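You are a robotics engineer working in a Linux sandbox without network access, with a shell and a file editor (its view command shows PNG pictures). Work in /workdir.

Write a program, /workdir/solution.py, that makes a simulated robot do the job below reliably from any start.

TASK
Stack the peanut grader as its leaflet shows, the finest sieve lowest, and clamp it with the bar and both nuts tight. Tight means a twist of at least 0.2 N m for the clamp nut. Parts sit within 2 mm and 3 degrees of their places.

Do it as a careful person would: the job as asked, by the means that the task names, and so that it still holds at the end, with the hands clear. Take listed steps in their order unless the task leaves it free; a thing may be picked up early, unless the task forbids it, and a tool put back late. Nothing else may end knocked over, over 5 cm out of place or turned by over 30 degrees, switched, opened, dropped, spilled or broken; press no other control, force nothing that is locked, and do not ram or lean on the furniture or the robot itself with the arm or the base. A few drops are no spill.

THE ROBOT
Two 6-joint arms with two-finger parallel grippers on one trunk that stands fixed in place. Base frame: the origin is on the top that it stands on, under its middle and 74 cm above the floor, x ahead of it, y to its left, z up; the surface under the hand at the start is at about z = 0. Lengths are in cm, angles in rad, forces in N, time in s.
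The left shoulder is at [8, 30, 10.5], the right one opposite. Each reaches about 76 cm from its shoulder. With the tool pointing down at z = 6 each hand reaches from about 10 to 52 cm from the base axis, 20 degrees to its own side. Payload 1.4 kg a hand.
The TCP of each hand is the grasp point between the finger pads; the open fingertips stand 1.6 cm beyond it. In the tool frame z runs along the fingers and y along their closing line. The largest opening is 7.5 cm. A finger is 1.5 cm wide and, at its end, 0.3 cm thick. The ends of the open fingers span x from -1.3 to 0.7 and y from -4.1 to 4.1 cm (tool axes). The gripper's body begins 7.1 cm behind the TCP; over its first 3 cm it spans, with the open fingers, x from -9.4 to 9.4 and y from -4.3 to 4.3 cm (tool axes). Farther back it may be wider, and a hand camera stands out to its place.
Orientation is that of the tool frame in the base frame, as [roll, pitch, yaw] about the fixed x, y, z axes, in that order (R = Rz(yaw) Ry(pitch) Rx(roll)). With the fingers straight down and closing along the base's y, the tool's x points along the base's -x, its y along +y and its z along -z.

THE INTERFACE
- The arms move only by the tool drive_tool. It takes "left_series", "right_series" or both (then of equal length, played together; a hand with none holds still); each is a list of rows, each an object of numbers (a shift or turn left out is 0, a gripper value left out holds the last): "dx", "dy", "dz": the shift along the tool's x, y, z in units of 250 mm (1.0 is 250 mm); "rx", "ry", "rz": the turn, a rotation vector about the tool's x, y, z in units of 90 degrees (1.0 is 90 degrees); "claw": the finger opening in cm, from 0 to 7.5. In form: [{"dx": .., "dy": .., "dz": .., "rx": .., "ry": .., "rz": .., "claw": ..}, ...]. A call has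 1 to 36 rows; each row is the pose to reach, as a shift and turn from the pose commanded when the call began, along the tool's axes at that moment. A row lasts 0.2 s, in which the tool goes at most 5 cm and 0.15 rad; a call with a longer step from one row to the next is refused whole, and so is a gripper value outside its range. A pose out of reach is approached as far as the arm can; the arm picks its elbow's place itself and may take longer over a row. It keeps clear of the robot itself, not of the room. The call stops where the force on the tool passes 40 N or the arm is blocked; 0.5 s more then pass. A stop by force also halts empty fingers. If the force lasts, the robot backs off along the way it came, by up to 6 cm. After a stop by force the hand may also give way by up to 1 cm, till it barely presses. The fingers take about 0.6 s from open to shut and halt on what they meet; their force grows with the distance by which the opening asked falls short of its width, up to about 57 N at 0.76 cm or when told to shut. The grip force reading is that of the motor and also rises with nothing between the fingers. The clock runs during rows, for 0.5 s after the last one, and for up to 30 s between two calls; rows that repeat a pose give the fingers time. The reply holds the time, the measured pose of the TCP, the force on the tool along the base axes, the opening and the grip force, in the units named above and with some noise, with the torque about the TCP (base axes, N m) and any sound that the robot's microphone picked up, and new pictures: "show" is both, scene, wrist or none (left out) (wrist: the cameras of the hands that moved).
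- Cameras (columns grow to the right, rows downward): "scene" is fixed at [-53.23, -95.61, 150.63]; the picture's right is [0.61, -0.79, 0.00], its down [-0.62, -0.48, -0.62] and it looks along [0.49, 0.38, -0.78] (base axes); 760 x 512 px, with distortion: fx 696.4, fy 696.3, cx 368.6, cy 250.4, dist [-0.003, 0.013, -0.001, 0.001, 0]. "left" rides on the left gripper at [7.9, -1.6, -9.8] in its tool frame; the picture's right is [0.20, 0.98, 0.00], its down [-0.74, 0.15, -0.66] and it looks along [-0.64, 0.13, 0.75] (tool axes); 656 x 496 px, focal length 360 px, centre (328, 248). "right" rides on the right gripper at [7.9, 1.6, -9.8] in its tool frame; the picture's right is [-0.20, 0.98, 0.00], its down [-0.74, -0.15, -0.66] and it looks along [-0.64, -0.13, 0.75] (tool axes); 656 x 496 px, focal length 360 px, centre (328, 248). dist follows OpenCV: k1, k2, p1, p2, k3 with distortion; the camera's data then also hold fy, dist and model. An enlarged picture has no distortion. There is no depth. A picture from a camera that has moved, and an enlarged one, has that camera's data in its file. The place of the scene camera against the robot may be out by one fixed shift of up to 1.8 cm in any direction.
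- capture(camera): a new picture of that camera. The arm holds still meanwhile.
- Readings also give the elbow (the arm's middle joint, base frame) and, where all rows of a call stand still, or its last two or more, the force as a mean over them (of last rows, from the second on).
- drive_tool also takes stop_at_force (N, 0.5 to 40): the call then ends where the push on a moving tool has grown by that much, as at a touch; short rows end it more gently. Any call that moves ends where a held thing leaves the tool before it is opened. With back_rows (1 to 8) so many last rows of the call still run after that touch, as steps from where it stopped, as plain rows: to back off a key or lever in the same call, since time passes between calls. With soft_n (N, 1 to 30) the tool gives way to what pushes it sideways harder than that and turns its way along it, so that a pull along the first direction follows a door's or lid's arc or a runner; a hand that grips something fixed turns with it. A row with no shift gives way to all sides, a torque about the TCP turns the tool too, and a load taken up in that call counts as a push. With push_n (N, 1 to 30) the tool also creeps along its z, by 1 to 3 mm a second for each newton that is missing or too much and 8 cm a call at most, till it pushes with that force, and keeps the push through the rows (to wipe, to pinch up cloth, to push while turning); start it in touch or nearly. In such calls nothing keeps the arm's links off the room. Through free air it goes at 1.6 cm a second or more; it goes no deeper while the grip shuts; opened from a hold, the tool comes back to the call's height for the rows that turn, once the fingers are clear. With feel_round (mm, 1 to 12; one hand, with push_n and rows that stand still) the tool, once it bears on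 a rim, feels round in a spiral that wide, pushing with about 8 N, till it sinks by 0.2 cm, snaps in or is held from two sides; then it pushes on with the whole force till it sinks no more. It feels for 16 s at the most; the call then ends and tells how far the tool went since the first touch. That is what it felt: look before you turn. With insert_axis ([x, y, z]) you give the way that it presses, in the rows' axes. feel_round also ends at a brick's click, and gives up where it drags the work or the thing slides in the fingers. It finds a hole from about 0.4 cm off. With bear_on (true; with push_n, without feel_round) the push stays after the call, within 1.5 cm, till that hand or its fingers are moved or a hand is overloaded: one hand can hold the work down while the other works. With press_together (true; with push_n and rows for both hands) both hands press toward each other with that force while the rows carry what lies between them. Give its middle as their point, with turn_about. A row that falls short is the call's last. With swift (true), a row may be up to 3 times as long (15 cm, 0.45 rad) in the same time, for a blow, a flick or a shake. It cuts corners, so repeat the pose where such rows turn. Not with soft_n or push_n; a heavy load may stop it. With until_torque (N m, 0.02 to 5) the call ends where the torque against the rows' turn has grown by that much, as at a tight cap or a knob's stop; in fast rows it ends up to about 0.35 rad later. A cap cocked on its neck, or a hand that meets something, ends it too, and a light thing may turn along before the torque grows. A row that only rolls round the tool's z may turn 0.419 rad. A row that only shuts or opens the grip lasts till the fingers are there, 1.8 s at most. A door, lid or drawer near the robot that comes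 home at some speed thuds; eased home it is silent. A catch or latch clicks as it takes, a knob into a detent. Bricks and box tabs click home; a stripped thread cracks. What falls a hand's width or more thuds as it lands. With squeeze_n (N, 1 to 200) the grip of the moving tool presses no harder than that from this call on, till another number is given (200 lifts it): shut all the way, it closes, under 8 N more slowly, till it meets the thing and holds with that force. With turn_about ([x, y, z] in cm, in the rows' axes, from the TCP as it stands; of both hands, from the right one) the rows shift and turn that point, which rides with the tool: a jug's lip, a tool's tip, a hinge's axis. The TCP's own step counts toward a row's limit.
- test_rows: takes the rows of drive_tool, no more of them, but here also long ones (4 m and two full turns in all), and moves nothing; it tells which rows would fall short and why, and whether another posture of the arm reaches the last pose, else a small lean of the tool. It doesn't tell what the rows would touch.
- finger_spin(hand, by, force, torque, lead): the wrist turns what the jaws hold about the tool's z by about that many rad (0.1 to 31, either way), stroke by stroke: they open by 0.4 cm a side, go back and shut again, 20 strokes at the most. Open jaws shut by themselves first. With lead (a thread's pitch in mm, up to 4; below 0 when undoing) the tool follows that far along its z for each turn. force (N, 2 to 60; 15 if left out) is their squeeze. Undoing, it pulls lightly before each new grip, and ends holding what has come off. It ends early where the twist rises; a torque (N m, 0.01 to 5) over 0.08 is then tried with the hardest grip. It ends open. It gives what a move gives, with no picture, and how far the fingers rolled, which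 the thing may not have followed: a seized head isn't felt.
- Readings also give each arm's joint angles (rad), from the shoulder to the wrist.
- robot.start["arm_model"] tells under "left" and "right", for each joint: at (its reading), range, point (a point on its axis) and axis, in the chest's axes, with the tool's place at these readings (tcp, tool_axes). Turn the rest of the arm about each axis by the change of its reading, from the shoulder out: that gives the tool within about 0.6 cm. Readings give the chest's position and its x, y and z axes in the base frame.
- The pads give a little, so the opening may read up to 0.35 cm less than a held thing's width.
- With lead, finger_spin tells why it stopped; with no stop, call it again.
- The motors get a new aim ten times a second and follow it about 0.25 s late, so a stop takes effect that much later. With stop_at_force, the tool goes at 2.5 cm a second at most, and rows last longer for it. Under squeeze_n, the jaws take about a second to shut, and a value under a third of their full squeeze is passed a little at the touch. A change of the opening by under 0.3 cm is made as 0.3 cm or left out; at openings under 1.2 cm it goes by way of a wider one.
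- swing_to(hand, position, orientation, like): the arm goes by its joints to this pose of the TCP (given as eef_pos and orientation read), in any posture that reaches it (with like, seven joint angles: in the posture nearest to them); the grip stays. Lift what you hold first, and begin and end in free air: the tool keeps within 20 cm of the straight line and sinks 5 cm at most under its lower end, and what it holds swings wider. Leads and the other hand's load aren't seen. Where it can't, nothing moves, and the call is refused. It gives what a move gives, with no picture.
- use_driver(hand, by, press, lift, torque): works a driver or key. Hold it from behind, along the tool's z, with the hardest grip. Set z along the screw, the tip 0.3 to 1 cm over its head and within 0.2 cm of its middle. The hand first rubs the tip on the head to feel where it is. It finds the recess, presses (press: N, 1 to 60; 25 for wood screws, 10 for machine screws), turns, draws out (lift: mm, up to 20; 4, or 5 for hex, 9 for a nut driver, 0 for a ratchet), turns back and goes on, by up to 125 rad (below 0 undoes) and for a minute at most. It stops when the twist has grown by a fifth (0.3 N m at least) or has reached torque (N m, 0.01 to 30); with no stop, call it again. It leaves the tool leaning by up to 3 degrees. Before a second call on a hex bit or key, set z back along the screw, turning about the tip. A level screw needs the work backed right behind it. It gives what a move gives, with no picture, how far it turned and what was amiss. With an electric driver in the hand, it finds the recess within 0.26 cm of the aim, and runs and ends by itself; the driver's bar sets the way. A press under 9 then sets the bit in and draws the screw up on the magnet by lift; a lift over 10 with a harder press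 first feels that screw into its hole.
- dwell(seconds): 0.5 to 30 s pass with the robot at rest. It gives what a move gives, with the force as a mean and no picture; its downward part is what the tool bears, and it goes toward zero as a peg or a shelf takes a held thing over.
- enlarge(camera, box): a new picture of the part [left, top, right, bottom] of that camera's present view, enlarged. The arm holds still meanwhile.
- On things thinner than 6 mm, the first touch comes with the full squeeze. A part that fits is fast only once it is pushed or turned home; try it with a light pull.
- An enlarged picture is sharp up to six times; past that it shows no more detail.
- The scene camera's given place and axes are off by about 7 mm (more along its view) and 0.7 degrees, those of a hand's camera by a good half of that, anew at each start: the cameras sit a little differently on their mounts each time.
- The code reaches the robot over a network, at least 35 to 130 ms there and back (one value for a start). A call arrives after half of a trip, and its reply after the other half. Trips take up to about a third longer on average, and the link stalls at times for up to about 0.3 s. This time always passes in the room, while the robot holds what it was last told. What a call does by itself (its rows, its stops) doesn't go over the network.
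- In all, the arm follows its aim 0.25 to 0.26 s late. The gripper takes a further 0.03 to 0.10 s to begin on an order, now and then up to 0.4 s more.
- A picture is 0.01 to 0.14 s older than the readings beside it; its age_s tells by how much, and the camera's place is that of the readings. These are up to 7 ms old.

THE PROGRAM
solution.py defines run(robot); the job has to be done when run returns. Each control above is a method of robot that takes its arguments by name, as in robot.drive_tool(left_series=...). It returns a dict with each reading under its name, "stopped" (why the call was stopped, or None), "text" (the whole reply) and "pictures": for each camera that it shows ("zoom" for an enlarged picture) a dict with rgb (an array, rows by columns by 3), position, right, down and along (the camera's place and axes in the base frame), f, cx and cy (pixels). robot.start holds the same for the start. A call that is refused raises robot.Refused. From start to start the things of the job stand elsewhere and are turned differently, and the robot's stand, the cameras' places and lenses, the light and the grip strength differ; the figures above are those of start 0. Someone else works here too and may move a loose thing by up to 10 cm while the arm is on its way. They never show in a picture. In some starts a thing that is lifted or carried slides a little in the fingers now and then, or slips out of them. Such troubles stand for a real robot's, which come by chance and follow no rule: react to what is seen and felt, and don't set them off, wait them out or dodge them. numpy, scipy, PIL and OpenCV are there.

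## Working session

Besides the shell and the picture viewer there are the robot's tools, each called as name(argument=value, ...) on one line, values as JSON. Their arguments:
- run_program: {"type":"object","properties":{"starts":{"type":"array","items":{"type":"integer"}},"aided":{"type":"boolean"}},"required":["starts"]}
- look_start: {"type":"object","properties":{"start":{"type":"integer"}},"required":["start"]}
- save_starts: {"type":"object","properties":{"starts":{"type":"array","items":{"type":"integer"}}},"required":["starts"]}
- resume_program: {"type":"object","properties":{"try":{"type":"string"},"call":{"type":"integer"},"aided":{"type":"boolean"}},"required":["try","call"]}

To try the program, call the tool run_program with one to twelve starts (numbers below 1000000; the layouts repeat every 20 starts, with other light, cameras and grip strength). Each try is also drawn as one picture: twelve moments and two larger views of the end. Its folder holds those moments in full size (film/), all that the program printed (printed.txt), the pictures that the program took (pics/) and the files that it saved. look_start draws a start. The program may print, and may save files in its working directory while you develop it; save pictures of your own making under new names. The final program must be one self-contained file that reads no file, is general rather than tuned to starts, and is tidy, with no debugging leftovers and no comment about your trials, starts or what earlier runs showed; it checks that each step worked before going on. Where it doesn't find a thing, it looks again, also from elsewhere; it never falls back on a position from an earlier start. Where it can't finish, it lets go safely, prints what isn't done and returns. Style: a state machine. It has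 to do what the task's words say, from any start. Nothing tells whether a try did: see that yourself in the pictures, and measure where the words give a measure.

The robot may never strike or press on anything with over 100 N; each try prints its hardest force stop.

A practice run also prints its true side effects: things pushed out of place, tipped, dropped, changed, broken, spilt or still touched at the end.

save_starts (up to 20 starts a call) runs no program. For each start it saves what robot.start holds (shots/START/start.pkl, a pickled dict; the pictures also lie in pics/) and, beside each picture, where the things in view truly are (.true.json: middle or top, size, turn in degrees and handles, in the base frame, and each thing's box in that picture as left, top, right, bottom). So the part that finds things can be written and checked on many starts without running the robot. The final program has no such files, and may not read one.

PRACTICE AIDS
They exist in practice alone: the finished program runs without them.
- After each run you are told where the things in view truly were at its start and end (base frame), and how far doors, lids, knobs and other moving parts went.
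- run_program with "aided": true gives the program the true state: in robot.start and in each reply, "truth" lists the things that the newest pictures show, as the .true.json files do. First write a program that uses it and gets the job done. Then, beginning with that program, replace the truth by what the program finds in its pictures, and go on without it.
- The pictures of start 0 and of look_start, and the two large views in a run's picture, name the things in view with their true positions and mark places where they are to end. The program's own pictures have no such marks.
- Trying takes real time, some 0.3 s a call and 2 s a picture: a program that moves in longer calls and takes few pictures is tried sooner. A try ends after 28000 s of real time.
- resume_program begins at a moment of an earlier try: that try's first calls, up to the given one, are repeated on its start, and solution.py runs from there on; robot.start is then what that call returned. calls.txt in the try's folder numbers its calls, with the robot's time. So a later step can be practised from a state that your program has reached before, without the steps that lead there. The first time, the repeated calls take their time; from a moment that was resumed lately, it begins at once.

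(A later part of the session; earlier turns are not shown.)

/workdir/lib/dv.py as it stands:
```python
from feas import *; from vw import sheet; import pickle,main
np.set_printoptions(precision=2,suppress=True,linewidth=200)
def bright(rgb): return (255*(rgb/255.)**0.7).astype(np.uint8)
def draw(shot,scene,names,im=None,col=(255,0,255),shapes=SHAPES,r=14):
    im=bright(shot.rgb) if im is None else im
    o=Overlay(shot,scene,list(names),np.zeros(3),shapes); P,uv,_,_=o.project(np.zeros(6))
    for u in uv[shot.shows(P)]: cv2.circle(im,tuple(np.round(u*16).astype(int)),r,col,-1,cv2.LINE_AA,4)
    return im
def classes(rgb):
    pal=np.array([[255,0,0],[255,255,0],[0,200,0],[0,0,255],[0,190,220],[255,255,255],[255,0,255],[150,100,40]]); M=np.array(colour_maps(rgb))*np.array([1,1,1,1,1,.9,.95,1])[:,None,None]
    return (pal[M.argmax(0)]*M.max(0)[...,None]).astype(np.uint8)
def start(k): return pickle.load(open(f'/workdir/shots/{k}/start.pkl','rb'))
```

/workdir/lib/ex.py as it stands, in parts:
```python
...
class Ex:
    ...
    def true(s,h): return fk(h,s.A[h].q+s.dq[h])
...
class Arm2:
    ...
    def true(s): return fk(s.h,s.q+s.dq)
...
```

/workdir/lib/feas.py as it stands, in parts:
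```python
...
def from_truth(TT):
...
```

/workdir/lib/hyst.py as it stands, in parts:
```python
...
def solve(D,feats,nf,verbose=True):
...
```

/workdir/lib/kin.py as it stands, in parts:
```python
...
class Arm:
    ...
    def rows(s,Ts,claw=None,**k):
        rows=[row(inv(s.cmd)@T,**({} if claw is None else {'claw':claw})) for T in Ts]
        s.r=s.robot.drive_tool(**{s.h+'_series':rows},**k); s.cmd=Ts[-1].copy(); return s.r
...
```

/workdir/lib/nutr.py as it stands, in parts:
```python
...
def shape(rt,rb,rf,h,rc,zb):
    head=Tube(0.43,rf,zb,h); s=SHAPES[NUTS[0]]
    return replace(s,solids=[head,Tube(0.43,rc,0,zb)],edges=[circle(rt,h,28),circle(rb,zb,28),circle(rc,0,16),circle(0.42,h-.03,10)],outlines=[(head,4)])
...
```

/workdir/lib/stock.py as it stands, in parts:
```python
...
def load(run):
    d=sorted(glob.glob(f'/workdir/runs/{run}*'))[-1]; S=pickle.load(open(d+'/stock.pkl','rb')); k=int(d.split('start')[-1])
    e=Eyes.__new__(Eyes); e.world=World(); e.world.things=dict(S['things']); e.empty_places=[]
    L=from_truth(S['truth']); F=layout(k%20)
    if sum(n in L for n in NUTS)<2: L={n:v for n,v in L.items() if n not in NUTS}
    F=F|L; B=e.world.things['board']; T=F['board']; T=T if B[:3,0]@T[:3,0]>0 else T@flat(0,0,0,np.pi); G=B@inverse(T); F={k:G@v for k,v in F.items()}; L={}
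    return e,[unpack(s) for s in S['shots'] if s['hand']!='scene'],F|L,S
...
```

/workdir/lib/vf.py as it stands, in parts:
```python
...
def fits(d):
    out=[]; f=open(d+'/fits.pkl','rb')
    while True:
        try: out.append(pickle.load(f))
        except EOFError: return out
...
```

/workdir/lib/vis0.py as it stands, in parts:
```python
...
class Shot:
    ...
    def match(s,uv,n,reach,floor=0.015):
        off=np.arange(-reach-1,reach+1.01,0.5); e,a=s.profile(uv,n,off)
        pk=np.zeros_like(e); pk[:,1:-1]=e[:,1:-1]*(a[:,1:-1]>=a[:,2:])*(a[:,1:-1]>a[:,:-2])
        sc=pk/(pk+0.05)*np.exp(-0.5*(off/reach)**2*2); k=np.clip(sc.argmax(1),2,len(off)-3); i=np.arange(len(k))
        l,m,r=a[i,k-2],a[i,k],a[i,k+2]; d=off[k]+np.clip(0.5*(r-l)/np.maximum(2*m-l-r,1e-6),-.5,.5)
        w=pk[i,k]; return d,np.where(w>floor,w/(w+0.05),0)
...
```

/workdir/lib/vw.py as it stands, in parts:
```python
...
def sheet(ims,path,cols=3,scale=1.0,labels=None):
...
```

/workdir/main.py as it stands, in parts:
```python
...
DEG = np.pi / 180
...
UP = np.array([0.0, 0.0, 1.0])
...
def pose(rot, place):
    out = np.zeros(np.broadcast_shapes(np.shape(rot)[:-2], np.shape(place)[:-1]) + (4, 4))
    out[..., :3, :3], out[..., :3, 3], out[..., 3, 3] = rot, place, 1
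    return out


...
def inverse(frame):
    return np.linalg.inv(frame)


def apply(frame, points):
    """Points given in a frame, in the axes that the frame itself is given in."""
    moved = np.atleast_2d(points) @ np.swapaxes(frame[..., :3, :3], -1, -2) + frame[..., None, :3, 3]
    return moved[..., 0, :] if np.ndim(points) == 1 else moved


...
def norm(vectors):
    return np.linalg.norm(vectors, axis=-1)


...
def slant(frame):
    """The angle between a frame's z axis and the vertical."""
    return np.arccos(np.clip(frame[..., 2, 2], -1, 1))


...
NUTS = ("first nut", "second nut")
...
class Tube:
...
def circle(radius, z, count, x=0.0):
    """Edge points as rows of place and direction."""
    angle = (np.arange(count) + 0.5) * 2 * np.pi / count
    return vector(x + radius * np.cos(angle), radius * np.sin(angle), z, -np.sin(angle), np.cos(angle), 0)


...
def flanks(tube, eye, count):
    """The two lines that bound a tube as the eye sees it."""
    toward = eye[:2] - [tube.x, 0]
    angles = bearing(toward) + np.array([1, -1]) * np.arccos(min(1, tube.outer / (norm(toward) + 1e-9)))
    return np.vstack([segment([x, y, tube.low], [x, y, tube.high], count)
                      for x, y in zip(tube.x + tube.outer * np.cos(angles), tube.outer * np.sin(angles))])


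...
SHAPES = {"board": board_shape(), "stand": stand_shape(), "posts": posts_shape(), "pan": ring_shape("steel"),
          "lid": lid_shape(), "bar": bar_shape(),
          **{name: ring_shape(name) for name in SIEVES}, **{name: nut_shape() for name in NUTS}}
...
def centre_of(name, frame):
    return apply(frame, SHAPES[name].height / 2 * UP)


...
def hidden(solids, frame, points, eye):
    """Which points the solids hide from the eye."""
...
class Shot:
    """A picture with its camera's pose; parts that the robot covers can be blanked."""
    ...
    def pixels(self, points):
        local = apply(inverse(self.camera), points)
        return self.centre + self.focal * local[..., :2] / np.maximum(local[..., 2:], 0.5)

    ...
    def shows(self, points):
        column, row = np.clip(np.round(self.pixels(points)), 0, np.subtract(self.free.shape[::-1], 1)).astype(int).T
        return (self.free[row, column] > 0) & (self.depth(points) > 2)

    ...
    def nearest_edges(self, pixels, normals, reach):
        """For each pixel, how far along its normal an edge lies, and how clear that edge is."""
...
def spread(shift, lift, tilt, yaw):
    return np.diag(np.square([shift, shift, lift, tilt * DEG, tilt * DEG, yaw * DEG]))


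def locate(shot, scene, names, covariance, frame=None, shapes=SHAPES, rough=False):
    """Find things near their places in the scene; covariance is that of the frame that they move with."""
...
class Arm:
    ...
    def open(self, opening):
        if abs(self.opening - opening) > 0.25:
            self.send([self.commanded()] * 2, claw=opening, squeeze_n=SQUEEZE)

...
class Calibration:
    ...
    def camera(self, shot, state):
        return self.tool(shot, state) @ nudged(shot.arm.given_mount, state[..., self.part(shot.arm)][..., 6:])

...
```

```bash
cd /workdir; cat > lib/zv.py <<'EOF'
import sys,glob; sys.path.insert(0,'/workdir/lib')
from dv import *
def unpack(s):
    rgb=cv2.imdecode(s['png'],1); sh=Shot(dict(rgb=rgb,f=s['f'],cx=s['c'][0],cy=s['c'][1]),s['camera'],s['gains'])
    sh.free=np.unpackbits(s['free'])[:rgb.shape[0]*rgb.shape[1]].reshape(rgb.shape[:2]); return sh
def Z(r): return pickle.load(open(glob.glob(f'/workdir/runs/{r}*')[0]+'/zoom.pkl','rb'))
if __name__=='__main__':
    z=Z(sys.argv[1]); ims=[];L=[]
    for i in map(int,sys.argv[2:]):
        sh=unpack(z[i]['zoom']); im=bright(sh.rgb); ims.append((im*(0.75+0.25*sh.free[...,None])).astype(np.uint8)); L.append(f"{i} {z[i]['label']} {z[i]['hand']} f{sh.focal:.0f}")
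    sheet(ims,'/workdir/view/a.png',3,0.8,L)
EOF
python lib/zv.py 047_start150 1 2 3 5 6 7 13 14 15; python - <<'EOF'
import sys; sys.path.insert(0,'/workdir/lib')
from zv import *
z=Z('047_start150'); print([(i,e['label']) for i,e in enumerate(z)])
print([t for t in z[2]['t1'] if 'nut' in str(t)]); print([t for t in z[2]['t2'] if 'nut' in str(t)])
EOF
```

```text
[(0, 'hover 10'), (1, 'above 10'), (2, 'held 10'), (3, 'high 10'), (4, 'hover 35'), (5, 'above 35'), (6, 'held 35'), (7, 'high 35'), (8, 'hover 25'), (9, 'above 25'), (10, 'held 25'), (11, 'high 25'), (12, 'hover 45'), (13, 'above 45'), (14, 'held 45'), (15, 'high 45'), (16, 'hover 40'), (17, 'above 40'), (18, 'held 40'), (19, 'high 40'), (20, 'hover 45'), (21, 'above 45'), (22, 'held 45'), (23, 'high 45')]
[{'name': 'clamp nut', 'centre': [35.6, 16.3, 1.9], 'size': [2.8, 2.8, 1.4], 'yaw': -125.0, 'tilt': 0, 'foot_top_z': [1.2, 2.6]}, {'name': 'clamp nut', 'centre': [47.8, -13.2, 5.3], 'size': [2.8, 2.8, 1.4], 'yaw': 146.0, 'tilt': 0, 'foot_top_z': [4.6, 6.0]}, {'name': 'peanut grader board', 'centre': [35.0, 0.0, 0.6], 'size': [76.0, 34.0, 1.2], 'yaw': -91.0, 'tilt': 0, 'foot_top_z': [0.0, 1.2]}, {'name': 'peanut grader leaflet', 'centre': [64.2, 0.0, 13.3], 'size': [42.0, 19.3, 26.5], 'yaw': -90.0, 'tilt': 0, 'foot_top_z': [0.0, 26.5]}]
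[{'name': 'clamp nut', 'centre': [35.6, 16.3, 1.9], 'size': [2.8, 2.8, 1.4], 'yaw': -125.0, 'tilt': 0, 'foot_top_z': [1.2, 2.6]}, {'name': 'clamp nut', 'centre': [47.8, -13.2, 5.3], 'size': [2.8, 2.8, 1.4], 'yaw': 146.0, 'tilt': 0, 'foot_top_z': [4.6, 6.0]}, {'name': 'peanut grader board', 'centre': [35.0, 0.0, 0.6], 'size': [76.0, 34.0, 1.2], 'yaw': -91.0, 'tilt': 0, 'foot_top_z': [0.0, 1.2]}, {'name': 'peanut grader leaflet', 'centre': [64.2, 0.0, 13.3], 'size': [42.0, 19.3, 26.5], 'yaw': -90.0, 'tilt': 0, 'foot_top_z': [0.0, 26.5]}]
```

View /workdir/view/a.png

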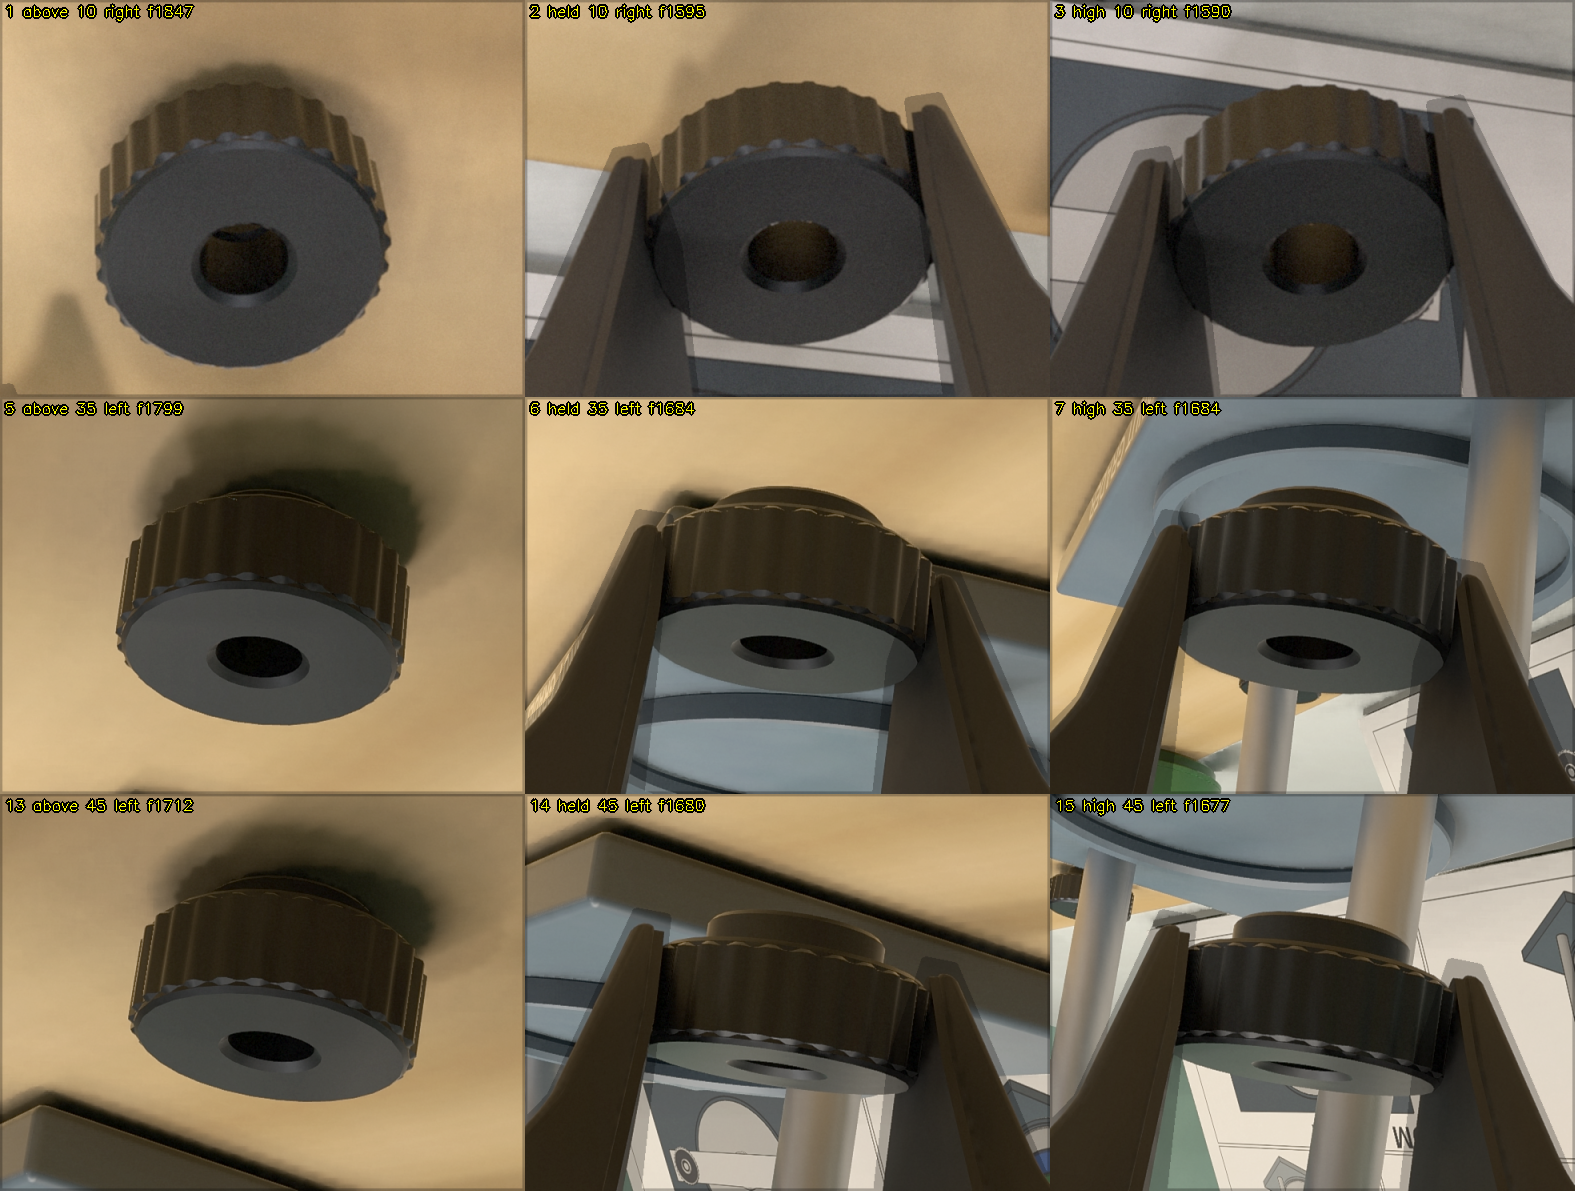

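```bash
cd /workdir; cat > lib/zfit.py <<'EOF'
import sys; sys.path.insert(0,'/workdir/lib')
from zv import *
from feas import from_truth
import main as m
def fine(rt=1.29,rh=0.47,ri=0.39,zi=1.33,rb=0.85,zb=0.04,rl=1.34,zl=0.42,rr=1.395):
    head,boss=Tube(0.39,rr,0.47,1.33),Tube(0.39,rb,zb,0.4)
    return replace(SHAPES[NUTS[0]],solids=[Tube(0.39,1.35,0.4,1.4),Tube(0.39,rb,0,0.4)],edges=[circle(rt,1.4,36),circle(rh,1.4,12),circle(ri,zi,12),circle(rb,zb,24),circle(rl,zl,28)],outlines=[(head,6),(boss,4)])
def data():
    out=[]
    for r in ('047_start150','047_start140','047_start147','047_start112'):
        for i,e in enumerate(Z(r)): e['id']=f'{r[9:]}.{i}'; out.append(e)
    return out
def fit(e,shape,start=None):
    sh=unpack(e['zoom']); n=e['name']; fr=e['frame'] if start is None else start
    c=pose(fr[:3,:3],centre_of(n,fr))
    f=locate(sh,{n:fr},[n],spread(0.3,0.3,2,0.01) if start is None else spread(0.1,0.1,1,0.01),c,shapes={n:shape})
    f.frame=f.frame@inverse(c)@fr; return f
def job(a): return fit(*a)
if __name__=='__main__':
    from multiprocessing import Pool
    D=data(); sh=fine()
    with Pool(2) as p: F=p.map(job,[(e,sh) for e in D])
    for e,f in zip(D,F):
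        ray=(e['frame'][:3,3]-e['zoom']['camera'][:3,3]); ray/=norm(ray)
        T=[np.array(t['centre']) for t in e['t2'] if t['name']=='clamp nut']; c=centre_of(e['name'],f.frame)
        d=min((c-t for t in T),key=norm) if T else np.zeros(3)
        print(e['id'],e['label'],e['hand'],f'm {f.matched:.2f} s {f.seen:.2f} cl {f.closeness:.2f} depth step {f.step[:3]@ray:.2f} tilt {slant(f.frame)/DEG:.1f} vs truth along ray {d@ray:.2f} sd {np.sqrt(ray@f.covariance[:3,:3]@ray):.2f}', '' if e['load'] is None else (inverse(e['tool'])@f.frame)[:3,3].round(2))
    pickle.dump([f.frame for f in F],open('/workdir/view/zf.pkl','wb'))
EOF
export OMP_NUM_THREADS=1 OPENBLAS_NUM_THREADS=1; time python lib/zfit.py
```

```text
150.0 hover 10 right m 0.79 s 1.00 cl 1.99 depth step -1.07 tilt 1.0 vs truth along ray -0.56 sd 0.08 
150.1 above 10 right m 0.81 s 1.00 cl 2.06 depth step -0.58 tilt 0.5 vs truth along ray -0.64 sd 0.07 
150.2 held 10 right m 0.92 s 0.70 cl 1.64 depth step -0.37 tilt 0.5 vs truth along ray -0.58 sd 0.08 [0.29 0.   1.63]
150.3 high 10 right m 0.87 s 0.69 cl 1.54 depth step -0.33 tilt 1.7 vs truth along ray -0.50 sd 0.09 [0.3  0.01 1.63]
150.4 hover 35 left m 0.88 s 1.00 cl 2.38 depth step -0.29 tilt 0.4 vs truth along ray -0.35 sd 0.08 
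150.5 above 35 left m 0.92 s 1.00 cl 2.46 depth step -0.33 tilt 0.1 vs truth along ray -0.36 sd 0.08 
150.6 held 35 left m 0.95 s 0.70 cl 1.72 depth step -0.26 tilt 0.8 vs truth along ray -0.32 sd 0.08 [ 0.81 -0.03  1.81]
150.7 high 35 left m 0.96 s 0.71 cl 1.82 depth step -0.19 tilt 0.3 vs truth along ray -0.31 sd 0.08 [ 0.77 -0.03  1.86]
150.8 hover 25 right m 0.85 s 1.00 cl 2.20 depth step -0.41 tilt 1.2 vs truth along ray -0.65 sd 0.07 
150.9 above 25 right m 0.90 s 1.00 cl 2.25 depth step -0.43 tilt 0.3 vs truth along ray -0.59 sd 0.07 
150.10 held 25 right m 0.92 s 0.68 cl 1.53 depth step -0.20 tilt 0.7 vs truth along ray -0.47 sd 0.09 [0.53 0.02 1.86]
150.11 high 25 right m 0.91 s 0.70 cl 1.52 depth step -0.19 tilt 0.6 vs truth along ray -0.40 sd 0.09 [0.51 0.02 1.87]
150.12 hover 45 left m 0.89 s 1.00 cl 2.41 depth step -0.17 tilt 0.4 vs truth along ray -0.28 sd 0.07 
150.13 above 45 left m 0.93 s 1.00 cl 2.46 depth step -0.43 tilt 0.3 vs truth along ray -0.54 sd 0.07 
150.14 held 45 left m 0.76 s 0.80 cl 1.61 depth step 0.34 tilt 8.3 vs truth along ray 0.17 sd 0.14 [ 0.63 -0.24  2.15]
150.15 high 45 left m 0.93 s 0.71 cl 1.69 depth step -0.18 tilt 0.3 vs truth along ray -0.39 sd 0.09 [0.76 0.   1.68]
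150.16 hover 40 right m 0.88 s 1.00 cl 2.26 depth step -0.26 tilt 0.3 vs truth along ray -0.52 sd 0.07 
150.17 above 40 right m 0.93 s 1.00 cl 2.32 depth step -0.44 tilt 0.5 vs truth along ray -0.53 sd 0.07 
150.18 held 40 right m 0.89 s 0.72 cl 1.59 depth step -0.25 tilt 0.5 vs truth along ray -0.54 sd 0.08 [0.93 0.03 1.77]
150.19 high 40 right m 0.93 s 0.72 cl 1.67 depth step -0.19 tilt 0.1 vs truth along ray -0.45 sd 0.08 [0.88 0.02 1.84]
150.20 hover 45 left m 0.91 s 1.00 cl 2.44 depth step -0.23 tilt 0.2 vs truth along ray -0.39 sd 0.07 
150.21 above 45 left m 0.94 s 1.00 cl 2.48 depth step -0.20 tilt 0.3 vs truth along ray -0.42 sd 0.07 
150.22 held 45 left m 0.94 s 0.70 cl 1.62 depth step -0.09 tilt 0.5 vs truth along ray -0.26 sd 0.09 [0.74 0.   1.76]
150.23 high 45 left m 0.83 s 0.81 cl 1.79 depth step 0.46 tilt 9.0 vs truth along ray 0.34 sd 0.10 [0.64 0.23 2.21]
140.0 hover 45 right m 0.90 s 1.00 cl 2.45 depth step -0.26 tilt 0.7 vs truth along ray 0.63 sd 0.07 
140.1 above 45 right m 0.94 s 1.00 cl 2.52 depth step -0.33 tilt 0.6 vs truth along ray 0.70 sd 0.07 
140.2 held 45 right m 0.93 s 0.73 cl 1.78 depth step -0.17 tilt 0.9 vs truth along ray 0.75 sd 0.09 [0.81 0.02 1.73]
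140.3 high 45 right m 0.93 s 0.74 cl 1.81 depth step -0.04 tilt 0.5 vs truth along ray 0.86 sd 0.09 [ 0.74 -0.    1.82]
140.4 hover 35 left m 0.88 s 0.95 cl 2.21 depth step -0.17 tilt 0.4 vs truth along ray -0.18 sd 0.08 
140.5 above 35 left m 0.90 s 1.00 cl 2.38 depth step -0.52 tilt 0.4 vs truth along ray -0.01 sd 0.07 
140.6 held 35 left m 0.94 s 0.70 cl 1.71 depth step -0.36 tilt 0.6 vs truth along ray 0.21 sd 0.09 [ 0.64 -0.01  1.66]
140.7 high 35 left m 0.93 s 0.70 cl 1.68 depth step -0.25 tilt 0.1 vs truth along ray 0.14 sd 0.09 [ 0.61 -0.01  1.7 ]
140.8 hover 25 right m 0.89 s 1.00 cl 2.35 depth step -0.35 tilt 0.3 vs truth along ray 0.22 sd 0.08 
140.9 above 25 right m 0.83 s 1.00 cl 2.30 depth step -0.37 tilt 0.3 vs truth along ray 0.32 sd 0.07 
140.10 held 25 right m 0.89 s 0.70 cl 1.79 depth step -0.24 tilt 1.1 vs truth along ray 0.59 sd 0.09 [0.43 0.01 1.74]
140.11 high 25 right m 0.90 s 0.72 cl 1.78 depth step -0.23 tilt 0.7 vs truth along ray 0.51 sd 0.08 [0.42 0.01 1.75]
140.12 hover 50 left m 0.95 s 1.00 cl 2.45 depth step -0.47 tilt 0.2 vs truth along ray 0.22 sd 0.07 
140.13 above 50 left m 0.95 s 1.00 cl 2.42 depth step -0.27 tilt 0.1 vs truth along ray 0.41 sd 0.07 
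140.14 held 50 left m 0.86 s 0.77 cl 1.79 depth step 0.22 tilt 5.5 vs truth along ray 1.00 sd 0.10 [0.87 0.09 2.  ]
140.15 high 50 left m 0.90 s 0.77 cl 1.85 depth step 0.32 tilt 5.6 vs truth along ray 1.11 sd 0.10 [0.8  0.12 2.09]
140.16 hover 40 right m 0.90 s 1.00 cl 2.49 depth step -0.33 tilt 0.5 vs truth along ray 0.49 sd 0.08 
140.17 above 40 right m 0.93 s 1.00 cl 2.53 depth step -0.29 tilt 0.4 vs truth along ray 0.63 sd 0.07 
140.18 held 40 right m 0.95 s 0.70 cl 1.78 depth step -0.23 tilt 0.8 vs truth along ray 0.75 sd 0.09 [0.75 0.03 1.71]
140.19 high 40 right m 0.96 s 0.71 cl 1.68 depth step -0.15 tilt 0.7 vs truth along ray 0.81 sd 0.09 [0.7  0.02 1.78]
140.20 hover 45 right m 0.89 s 1.00 cl 2.49 depth step -0.14 tilt 1.2 vs truth along ray 0.20 sd 0.07 
140.21 above 45 right m 0.92 s 1.00 cl 2.53 depth step -0.33 tilt 1.3 vs truth along ray 0.33 sd 0.07 
140.22 held 45 right m 0.97 s 0.72 cl 1.76 depth step -0.25 tilt 1.7 vs truth along ray 0.57 sd 0.09 [0.92 0.01 1.69]
140.23 high 45 right m 0.92 s 0.72 cl 1.73 depth step -0.34 tilt 1.1 vs truth along ray 0.41 sd 0.09 [0.97 0.02 1.62]
147.0 hover 45 right m 0.90 s 1.00 cl 2.40 depth step -0.27 tilt 0.6 vs truth along ray -1.49 sd 0.08 
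147.1 above 45 right m 0.94 s 1.00 cl 2.42 depth step -0.29 tilt 0.4 vs truth along ray -1.63 sd 0.08 
147.2 held 45 right m 0.98 s 0.69 cl 1.68 depth step -0.20 tilt 0.5 vs truth along ray -1.75 sd 0.10 [ 0.68 -0.01  1.59]
147.3 high 45 right m 0.88 s 0.72 cl 1.69 depth step 0.40 tilt 7.2 vs truth along ray -1.08 sd 0.12 [ 0.49 -0.1   2.09]
147.4 hover 35 right m 0.92 s 1.00 cl 2.45 depth step -0.56 tilt 0.9 vs truth along ray -0.87 sd 0.08 
147.5 above 35 right m 0.92 s 1.00 cl 2.45 depth step -0.46 tilt 0.8 vs truth along ray -0.86 sd 0.08 
147.6 held 35 right m 0.93 s 0.70 cl 1.74 depth step -0.30 tilt 0.6 vs truth along ray -0.83 sd 0.09 [0.95 0.02 1.85]
147.7 high 35 right m 0.94 s 0.70 cl 1.70 depth step -0.23 tilt 0.9 vs truth along ray -0.68 sd 0.10 [0.9  0.01 1.91]
147.8 hover 10 right m 0.85 s 1.00 cl 2.15 depth step -0.55 tilt 0.5 vs truth along ray -1.13 sd 0.08 
147.9 above 10 right m 0.88 s 1.00 cl 2.26 depth step -0.43 tilt 0.1 vs truth along ray -1.32 sd 0.08 
147.10 held 10 right m 0.87 s 0.69 cl 1.62 depth step -0.07 tilt 1.1 vs truth along ray -1.53 sd 0.09 [0.43 0.04 2.1 ]
147.11 high 10 right m 0.89 s 0.68 cl 1.61 depth step -0.10 tilt 1.4 vs truth along ray -1.36 sd 0.09 [0.46 0.01 2.07]
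147.12 hover 50 right m 0.92 s 1.00 cl 2.40 depth step -0.22 tilt 0.8 vs truth along ray -0.34 sd 0.08 
147.13 above 50 right m 0.91 s 1.00 cl 2.36 depth step -0.14 tilt 1.1 vs truth along ray -0.23 sd 0.08 
147.14 held 50 right m 0.91 s 0.74 cl 1.74 depth step 0.14 tilt 2.8 vs truth along ray 0.23 sd 0.11 [ 0.92 -0.07  1.98]
147.15 high 50 right m 0.93 s 0.74 cl 1.71 depth step 0.16 tilt 2.8 vs truth along ray 0.23 sd 0.11 [ 0.91 -0.07  1.99]
147.16 hover 40 right m 0.85 s 1.00 cl 2.27 depth step -0.19 tilt 0.3 vs truth along ray 0.15 sd 0.09 
147.17 above 40 right m 0.61 s 1.00 cl 1.49 depth step 0.13 tilt 0.5 vs truth along ray 0.18 sd 0.14 
147.18 held 40 right m 0.94 s 0.70 cl 1.68 depth step -0.38 tilt 0.8 vs truth along ray 0.47 sd 0.10 [1.03 0.   1.68]
147.19 high 40 right m 0.92 s 0.70 cl 1.66 depth step -0.34 tilt 0.5 vs truth along ray 0.56 sd 0.09 [1.   0.01 1.71]
147.20 hover 45 left m 0.91 s 1.00 cl 2.42 depth step 0.11 tilt 0.1 vs truth along ray 1.27 sd 0.07 
147.21 above 45 left m 0.89 s 1.00 cl 2.40 depth step -0.19 tilt 0.3 vs truth along ray 1.50 sd 0.08 
147.22 held 45 left m 0.81 s 0.76 cl 1.67 depth step 0.43 tilt 6.9 vs truth along ray 2.24 sd 0.12 [0.6  0.13 2.15]
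147.23 high 45 left m 0.92 s 0.70 cl 1.65 depth step -0.13 tilt 0.2 vs truth along ray 1.64 sd 0.10 [ 0.73 -0.    1.72]
112.0 hover 45 left m 0.01 s 1.00 cl -0.20 depth step 0.00 tilt 0.8 vs truth along ray -3.43 sd 0.30 
112.1 above 45 left m 0.93 s 1.00 cl 2.45 depth step -0.25 tilt 0.2 vs truth along ray 0.88 sd 0.08 
112.2 held 45 left m 0.91 s 0.83 cl 1.90 depth step -0.50 tilt 0.8 vs truth along ray 1.13 sd 0.09 [ 1.5  -0.01  1.75]
112.3 high 45 left m 0.95 s 0.84 cl 1.98 depth step -0.49 tilt 0.4 vs truth along ray 1.12 sd 0.09 [1.49 0.   1.75]
112.4 hover 10 right m 0.89 s 1.00 cl 2.26 depth step -0.68 tilt 2.8 vs truth along ray -0.08 sd 0.08 
112.5 above 10 right m 0.88 s 1.00 cl 2.23 depth step -0.39 tilt 1.6 vs truth along ray 0.13 sd 0.07 
112.6 held 10 right m 0.91 s 0.68 cl 1.64 depth step -0.25 tilt 1.5 vs truth along ray 0.29 sd 0.09 [0.25 0.01 1.74]
112.7 high 10 right m 0.84 s 0.70 cl 1.58 depth step -0.23 tilt 1.1 vs truth along ray 0.36 sd 0.09 [ 0.24 -0.    1.75]
112.8 hover 25 left m 0.85 s 0.94 cl 2.19 depth step -0.48 tilt 0.6 vs truth along ray 0.47 sd 0.09 
112.9 above 25 left m 0.91 s 1.00 cl 2.41 depth step -0.51 tilt 0.3 vs truth along ray 0.55 sd 0.08 
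112.10 held 25 left m 0.88 s 0.68 cl 1.72 depth step -0.44 tilt 0.7 vs truth along ray 0.82 sd 0.10 [ 0.6  -0.03  1.61]
112.11 high 25 left m 0.88 s 0.68 cl 1.72 depth step -0.45 tilt 0.4 vs truth along ray 0.76 sd 0.09 [ 0.61 -0.03  1.6 ]
112.12 hover 45 right m 0.94 s 1.00 cl 2.39 depth step -0.17 tilt 0.2 vs truth along ray 0.36 sd 0.07 
112.13 above 45 right m 0.93 s 1.00 cl 2.40 depth step -0.22 tilt 0.5 vs truth along ray 0.43 sd 0.07 
112.14 held 45 right m 0.93 s 0.72 cl 1.67 depth step -0.18 tilt 1.0 vs truth along ray 0.59 sd 0.09 [0.81 0.01 1.69]
112.15 hover 40 left m 0.91 s 1.00 cl 2.48 depth step -0.50 tilt 0.7 vs truth along ray 0.16 sd 0.08 
112.16 above 40 left m 0.94 s 1.00 cl 2.49 depth step -0.33 tilt 0.4 vs truth along ray 0.33 sd 0.08 
112.17 held 40 left m 0.91 s 0.72 cl 1.71 depth step -0.32 tilt 0.9 vs truth along ray 0.40 sd 0.10 [ 0.86 -0.02  1.67]
112.18 high 40 left m 0.87 s 0.72 cl 1.65 depth step -0.29 tilt 0.7 vs truth along ray 0.50 sd 0.10 [ 0.84 -0.02  1.7 ]
112.19 hover 45 right m 0.44 s 1.00 cl 1.06 depth step -0.21 tilt 1.8 vs truth along ray -1.02 sd 0.11 
112.20 above 45 right m 0.39 s 1.00 cl 0.96 depth step 0.28 tilt 22.6 vs truth along ray -2.75 sd 0.13 
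real	0m8.455s
user	0m14.656s
sys	0m1.301s
```

```bash
cd /workdir; cat > lib/zshow.py <<'EOF'
import sys; sys.path.insert(0,'/workdir/lib')
from zfit import *
D=data(); F=pickle.load(open('/workdir/view/zf.pkl','rb')); ims=[];L=[]
for e,f in zip(D,F):
    if e['id'] in sys.argv[1:]:
        sh=unpack(e['zoom']); im=bright(sh.rgb); im=(im*(0.75+0.25*sh.free[...,None])).astype(np.uint8)
        ims.append(draw(sh,{e['name']:f},[e['name']],im,(255,0,255),{e['name']:fine()},20)); L.append(e['id']+' '+e['label'])
sheet(ims,'/workdir/view/a.png',3,0.8,L)
EOF
python lib/zshow.py 150.14 150.15 140.14 147.14 140.13 150.1
```

```text
(no output)
```

View /workdir/view/a.png

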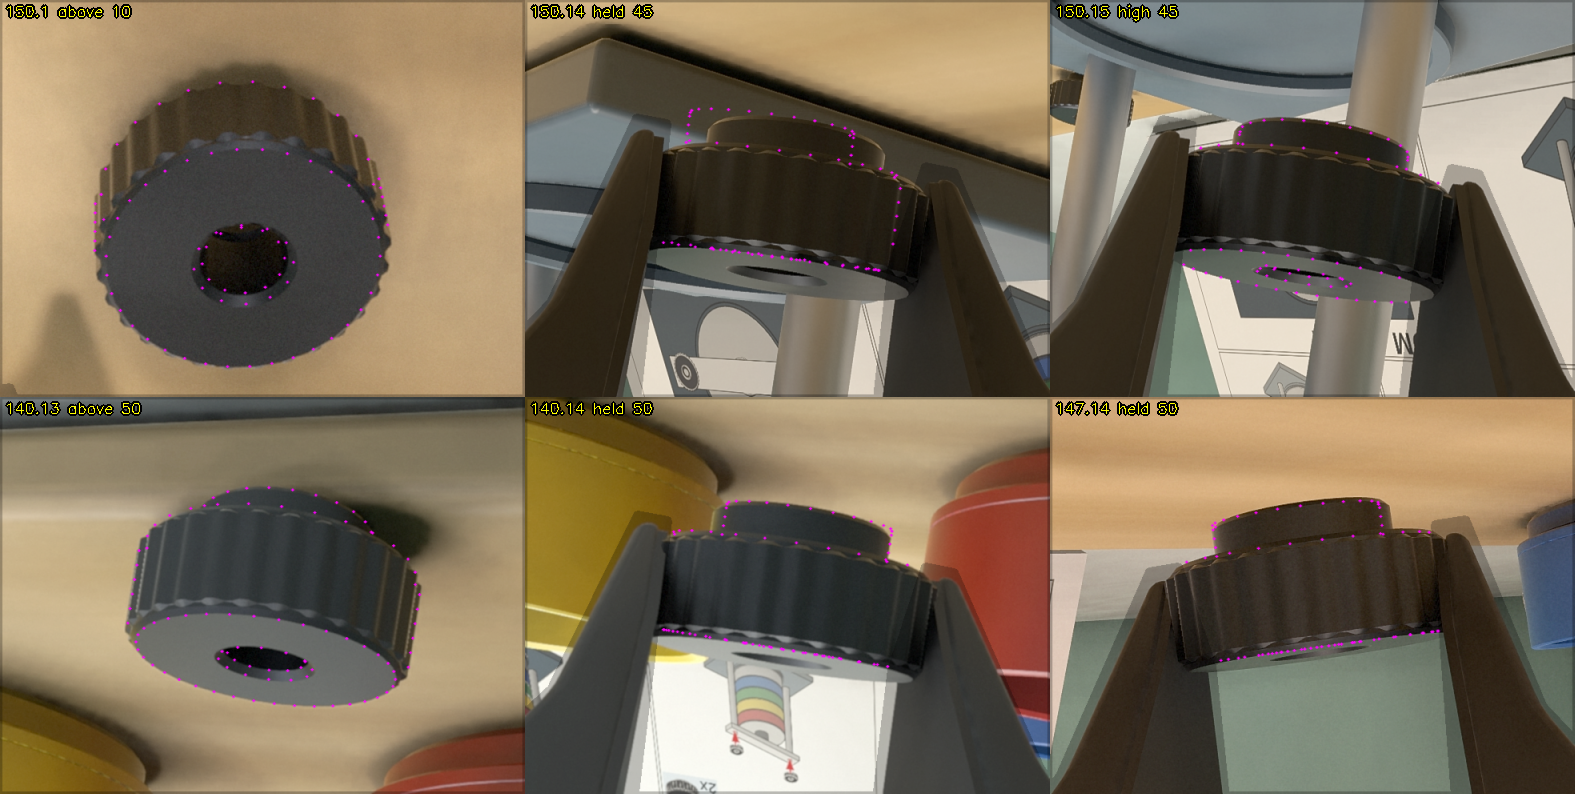

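```bash
cd /workdir; cat > lib/nutbias.py <<'EOF'
import sys,re,glob; sys.path.insert(0,'/workdir/lib')
from vf import *
from feas import from_truth
for d in sorted(sum([glob.glob(f'/workdir/runs/{r}*') for r in sys.argv[1:]],[])):
    try: L=[l.rstrip() for l in open(d+'/log.txt')]
    except: continue
    F=None; lean=hand=None; cur=None; rows=[]; nutfit=None
    for l in L:
        m_=re.match(r'\s+stroke (\w+) lean (\d+)',l)
        if m_: hand,lean=m_.groups()
        if not l.startswith(' '):
            cur=l
            if l.startswith('start_nut') and rows:
                r=np.mean(rows,0); print(d.split('/')[-1],hand,lean,len(rows),'along %.2f across %.2f up %.2f'%tuple(r[:3]),'load',r[3:].round(2))
            if not l.startswith('align'): rows=[]
        m_=re.match(r'\s+fit (\d+) s(\d+) (posts|stand)',l)
        if m_: last=int(m_[1]); sid=m_[2]
        if l.strip().startswith('sight') and 'nut' in cur and cur.startswith('align') and 'TRUE' in l:
            F=F or fits(d); cam=F[last][1]
            num=lambda s:np.array(s.split(),float)
            g=re.findall(r'\[([^\]]*)\]',l); est=num(g[1]); true=num(g[-1]); load=num(g[3])
            tr=pickle.load(open(f'{d}/s{sid}.pkl','rb'))['truth']; T=from_truth(tr)
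            if 'stand' not in T or abs(abs(true[0])-7)>2.5: continue
            S=T['stand']; e=S[:3,:3]@(true-[np.sign(true[0])*7,0,19.15])+est   # true minus believed
            ray=cam[:3,2]*[1,1,0]; ray/=norm(ray); rows.append([e@ray,e@np.cross(UP,ray),e[2],*load])
EOF
python lib/nutbias.py 042 045 046
```

```text
042_start104 right 35 2 along 0.15 across 0.05 up -0.04 load [0.9  0.   2.06]
042_start104 left 35 2 along 0.05 across 0.07 up -0.06 load [ 0.5  -0.02  1.85]
042_start105 left 45 4 along -0.03 across 0.03 up -0.04 load [0.73 0.   1.81]
042_start105 right 40 5 along 0.12 across -0.01 up -0.11 load [0.59 0.02 1.86]
042_start112 left 35 2 along -0.12 across 0.02 up -0.01 load [0.6  0.   1.98]
042_start112 left 75 6 along -0.71 across 0.09 up -0.30 load [0.6  0.03 0.9 ]
042_start112 right 75 6 along -0.48 across 0.01 up -0.26 load [ 0.86 -0.07  1.09]
042_start112 right 75 3 along -0.02 across 0.14 up -0.01 load [ 1.   -0.03  0.7 ]
042_start113 left 35 2 along 0.02 across -0.04 up -0.07 load [0.7  0.02 2.03]
042_start113 right 50 3 along -0.04 across 0.02 up 0.08 load [0.75 0.01 1.82]
042_start117 left 35 3 along 0.15 across -0.04 up -0.15 load [0.72 0.   2.03]
042_start117 left 50 4 along 0.18 across -0.03 up 0.00 load [0.73 0.   1.81]
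042_start126 right 45 4 along 0.06 across -0.03 up -0.05 load [0.63 0.   1.9 ]
042_start126 left 45 4 along -0.20 across 0.01 up -0.01 load [0.6  0.03 1.96]
045_start109 right 35 3 along -0.07 across 0.13 up 0.03 load [ 0.44 -0.01  1.75]
045_start140 right 35 3 along -0.11 across 0.02 up 0.08 load [ 0.58 -0.    1.86]
045_start140 right 35 5 along -0.06 across -0.06 up -0.04 load [ 0.47 -0.01  1.83]
045_start142 right 35 2 along 0.15 across -0.03 up -0.01 load [0.64 0.   1.94]
045_start142 right 35 3 along -0.11 across -0.06 up 0.01 load [0.76 0.01 2.  ]
045_start143 right 35 3 along -0.11 across -0.04 up 0.03 load [ 0.67 -0.01  1.93]
045_start143 right 35 2 along 0.26 across -0.08 up -0.03 load [ 0.64 -0.02  2.04]
045_start147 right 40 2 along -0.02 across 0.08 up 0.02 load [0.7  0.   1.84]
045_start147 left 40 2 along 0.05 across -0.03 up -0.08 load [0.78 0.   1.9 ]
045_start151 right 40 2 along 0.17 across 0.04 up -0.06 load [0.68 0.   1.87]
045_start151 left 35 2 along -0.02 across 0.09 up -0.00 load [0.79 0.01 2.02]
045_start154 left 40 3 along -0.14 across 0.03 up -0.09 load [0.92 0.02 1.97]
045_start154 right 35 2 along 0.07 across 0.03 up -0.06 load [0.54 0.01 1.95]
046_start129 right 35 2 along 0.00 across 0.02 up -0.03 load [ 0.74 -0.01  1.92]
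046_start129 left 65 4 along -0.93 across 0.08 up -0.17 load [0.77 0.02 1.25]
046_start133 left 35 2 along -0.11 across -0.01 up -0.08 load [0.58 0.   1.99]
046_start133 right 60 2 along 0.21 across 0.15 up -0.02 load [0.84 0.   1.63]
046_start148 left 40 3 along 0.07 across -0.02 up -0.05 load [ 0.6  -0.01  1.96]
046_start148 right 45 2 along 0.07 across 0.03 up -0.10 load [0.72 0.01 1.88]
046_start150 right 45 2 along -1.60 across -0.12 up 0.30 load [0.14 0.1  2.78]
046_start150 right 45 3 along -1.61 across 0.03 up 0.22 load [0.19 0.03 2.73]
046_start150 right 45 4 along -1.56 across -0.03 up 0.24 load [0.2  0.05 2.71]
046_start150 right 45 4 along -1.62 across -0.00 up 0.24 load [0.18 0.05 2.75]
046_start150 right 45 4 along -1.61 across -0.02 up 0.22 load [0.16 0.07 2.74]
046_start150 left 50 4 along -0.05 across 0.03 up 0.05 load [0.83 0.   1.89]
046_start150 right 40 4 along -0.25 across 0.09 up 0.08 load [0.99 0.   2.17]
046_start150 right 40 7 along -1.57 across -0.04 up 0.26 load [0.41 0.08 2.59]
046_start150 right 40 4 along -2.00 across -0.01 up 0.22 load [0.29 0.04 2.86]
046_start150 right 40 5 along -1.99 across -0.01 up 0.25 load [0.3  0.04 2.84]
046_start150 right 40 3 along -1.92 across 0.02 up 0.23 load [0.34 0.05 2.78]
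046_start155 right 35 4 along -0.07 across -0.03 up 0.01 load [ 0.6  -0.02  1.88]
046_start155 right 35 2 along -0.19 across 0.03 up 0.09 load [ 0.56 -0.02  1.77]
046_start156 right 35 2 along -0.25 across 0.08 up 0.09 load [ 0.78 -0.03  2.07]
046_start156 left 40 3 along 0.05 across -0.09 up -0.03 load [ 0.78 -0.02  2.08]
046_start159 left 35 3 along 0.04 across 0.01 up -0.08 load [0.61 0.   1.87]
046_start159 right 35 3 along -0.03 across 0.08 up -0.02 load [0.55 0.01 1.99]
```

```bash
cd /workdir; cat > lib/zmap.py <<'EOF'
import sys; sys.path.insert(0,'/workdir/lib')
from zfit import *
D=data(); F=pickle.load(open('/workdir/view/zf.pkl','rb'))
good=[(e,unpack(e['zoom']),f) for e,f in zip(D,F) if slant(f)<1.5*DEG and e['id'] not in('112.0','112.19','147.17')]
def resid(lines,sel=None):
    """mean outward offset (cm) of the nearest edge for each line"""
    out=[]
    for e,sh,f in good:
        eye=apply(inverse(f),sh.camera[:3,3]); P=lines(eye)
        W=apply(f,P[:,:3]); T=P[:,3:]@f[:3,:3].T; ok=~hidden(fine().solids,f,W,sh.camera[:3,3])&sh.shows(W)
        if sel: ok&=sel(P,eye)
        if ok.sum()<2: continue
        px=sh.pixels(W); n=(sh.pixels(W+0.01*T)-px)[:,::-1]*[1,-1]; n/=norm(n)[:,None]
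        g,c=sh.nearest_edges(px[ok],n[ok],6)
        rad=(P[:,:3]*[1,1,0]); rad/=norm(rad)[:,None]
        dr=((sh.pixels(apply(f,P[:,:3]+0.01*rad))-px)*n).sum(1)/0.01; dz=((sh.pixels(apply(f,P[:,:3]+0.01*UP))-px)*n).sum(1)/0.01
        out+=[(a,b,x,w) for a,b,x,w in zip(dr[ok],dz[ok],g,c)]
    A=np.array(out); w=A[:,3].copy()
    for _ in range(5):
        x=np.linalg.solve((A[:,:2]*w[:,None]).T@A[:,:2]+np.eye(2)*3000,(A[:,:2]*w[:,None]).T@A[:,2]); r=A[:,2]-A[:,:2]@x; w=A[:,3]/(1+(r/1.5)**2)
    return f'n {len(A)} dr {x[0]:.3f} dz {x[1]:.3f} mad {np.median(np.abs(r)):.1f}px clear {A[:,3].mean():.2f}'
near=lambda P,eye:(P[:,:2]@eye[:2])>0; far=lambda P,eye:(P[:,:2]@eye[:2])<0
for lab,c in dict(top=(1.29,1.4),hole=(0.47,1.4),bore=(0.39,1.33),boss=(0.85,0.04),low=(1.34,0.42),ribtop=(1.37,1.32),riblow=(1.37,0.47)).items():
    print(lab,c,resid(lambda eye:circle(*c,40)),'| near',resid(lambda eye:circle(*c,40),near))
print('head flank',resid(lambda eye:flanks(Tube(0,1.395,0.5,1.3),eye,6)))
print('boss flank',resid(lambda eye:flanks(Tube(0,0.85,0.06,0.35),eye,6)))
EOF
python lib/zmap.py
```

```text
top (1.29, 1.4) n 2612 dr 0.005 dz -0.002 mad 0.4px clear 0.85 | near n 1280 dr 0.008 dz 0.000 mad 0.5px clear 0.79
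hole (0.47, 1.4) n 3040 dr 0.027 dz 0.002 mad 0.5px clear 0.81 | near n 1520 dr 0.022 dz 0.000 mad 0.8px clear 0.84
bore (0.39, 1.33) n 2225 dr 0.028 dz -0.009 mad 0.6px clear 0.82 | near n 704 dr 0.035 dz 0.007 mad 1.1px clear 0.80
boss (0.85, 0.04) n 948 dr 0.011 dz 0.005 mad 0.9px clear 0.84 | near n 903 dr 0.011 dz 0.006 mad 0.9px clear 0.86
low (1.34, 0.42) n 1396 dr -0.003 dz 0.008 mad 1.4px clear 0.79 | near n 1337 dr -0.005 dz 0.007 mad 1.4px clear 0.79
ribtop (1.37, 1.32) n 1820 dr -0.008 dz 0.007 mad 1.8px clear 0.77 | near n 1241 dr -0.017 dz -0.001 mad 2.1px clear 0.72
riblow (1.37, 0.47) n 1424 dr -0.007 dz -0.004 mad 1.2px clear 0.80 | near n 1316 dr -0.008 dz -0.004 mad 1.2px clear 0.80
head flank n 512 dr 0.004 dz -0.000 mad 0.4px clear 0.91
boss flank n 72 dr 0.013 dz 0.000 mad 2.7px clear 0.52
```

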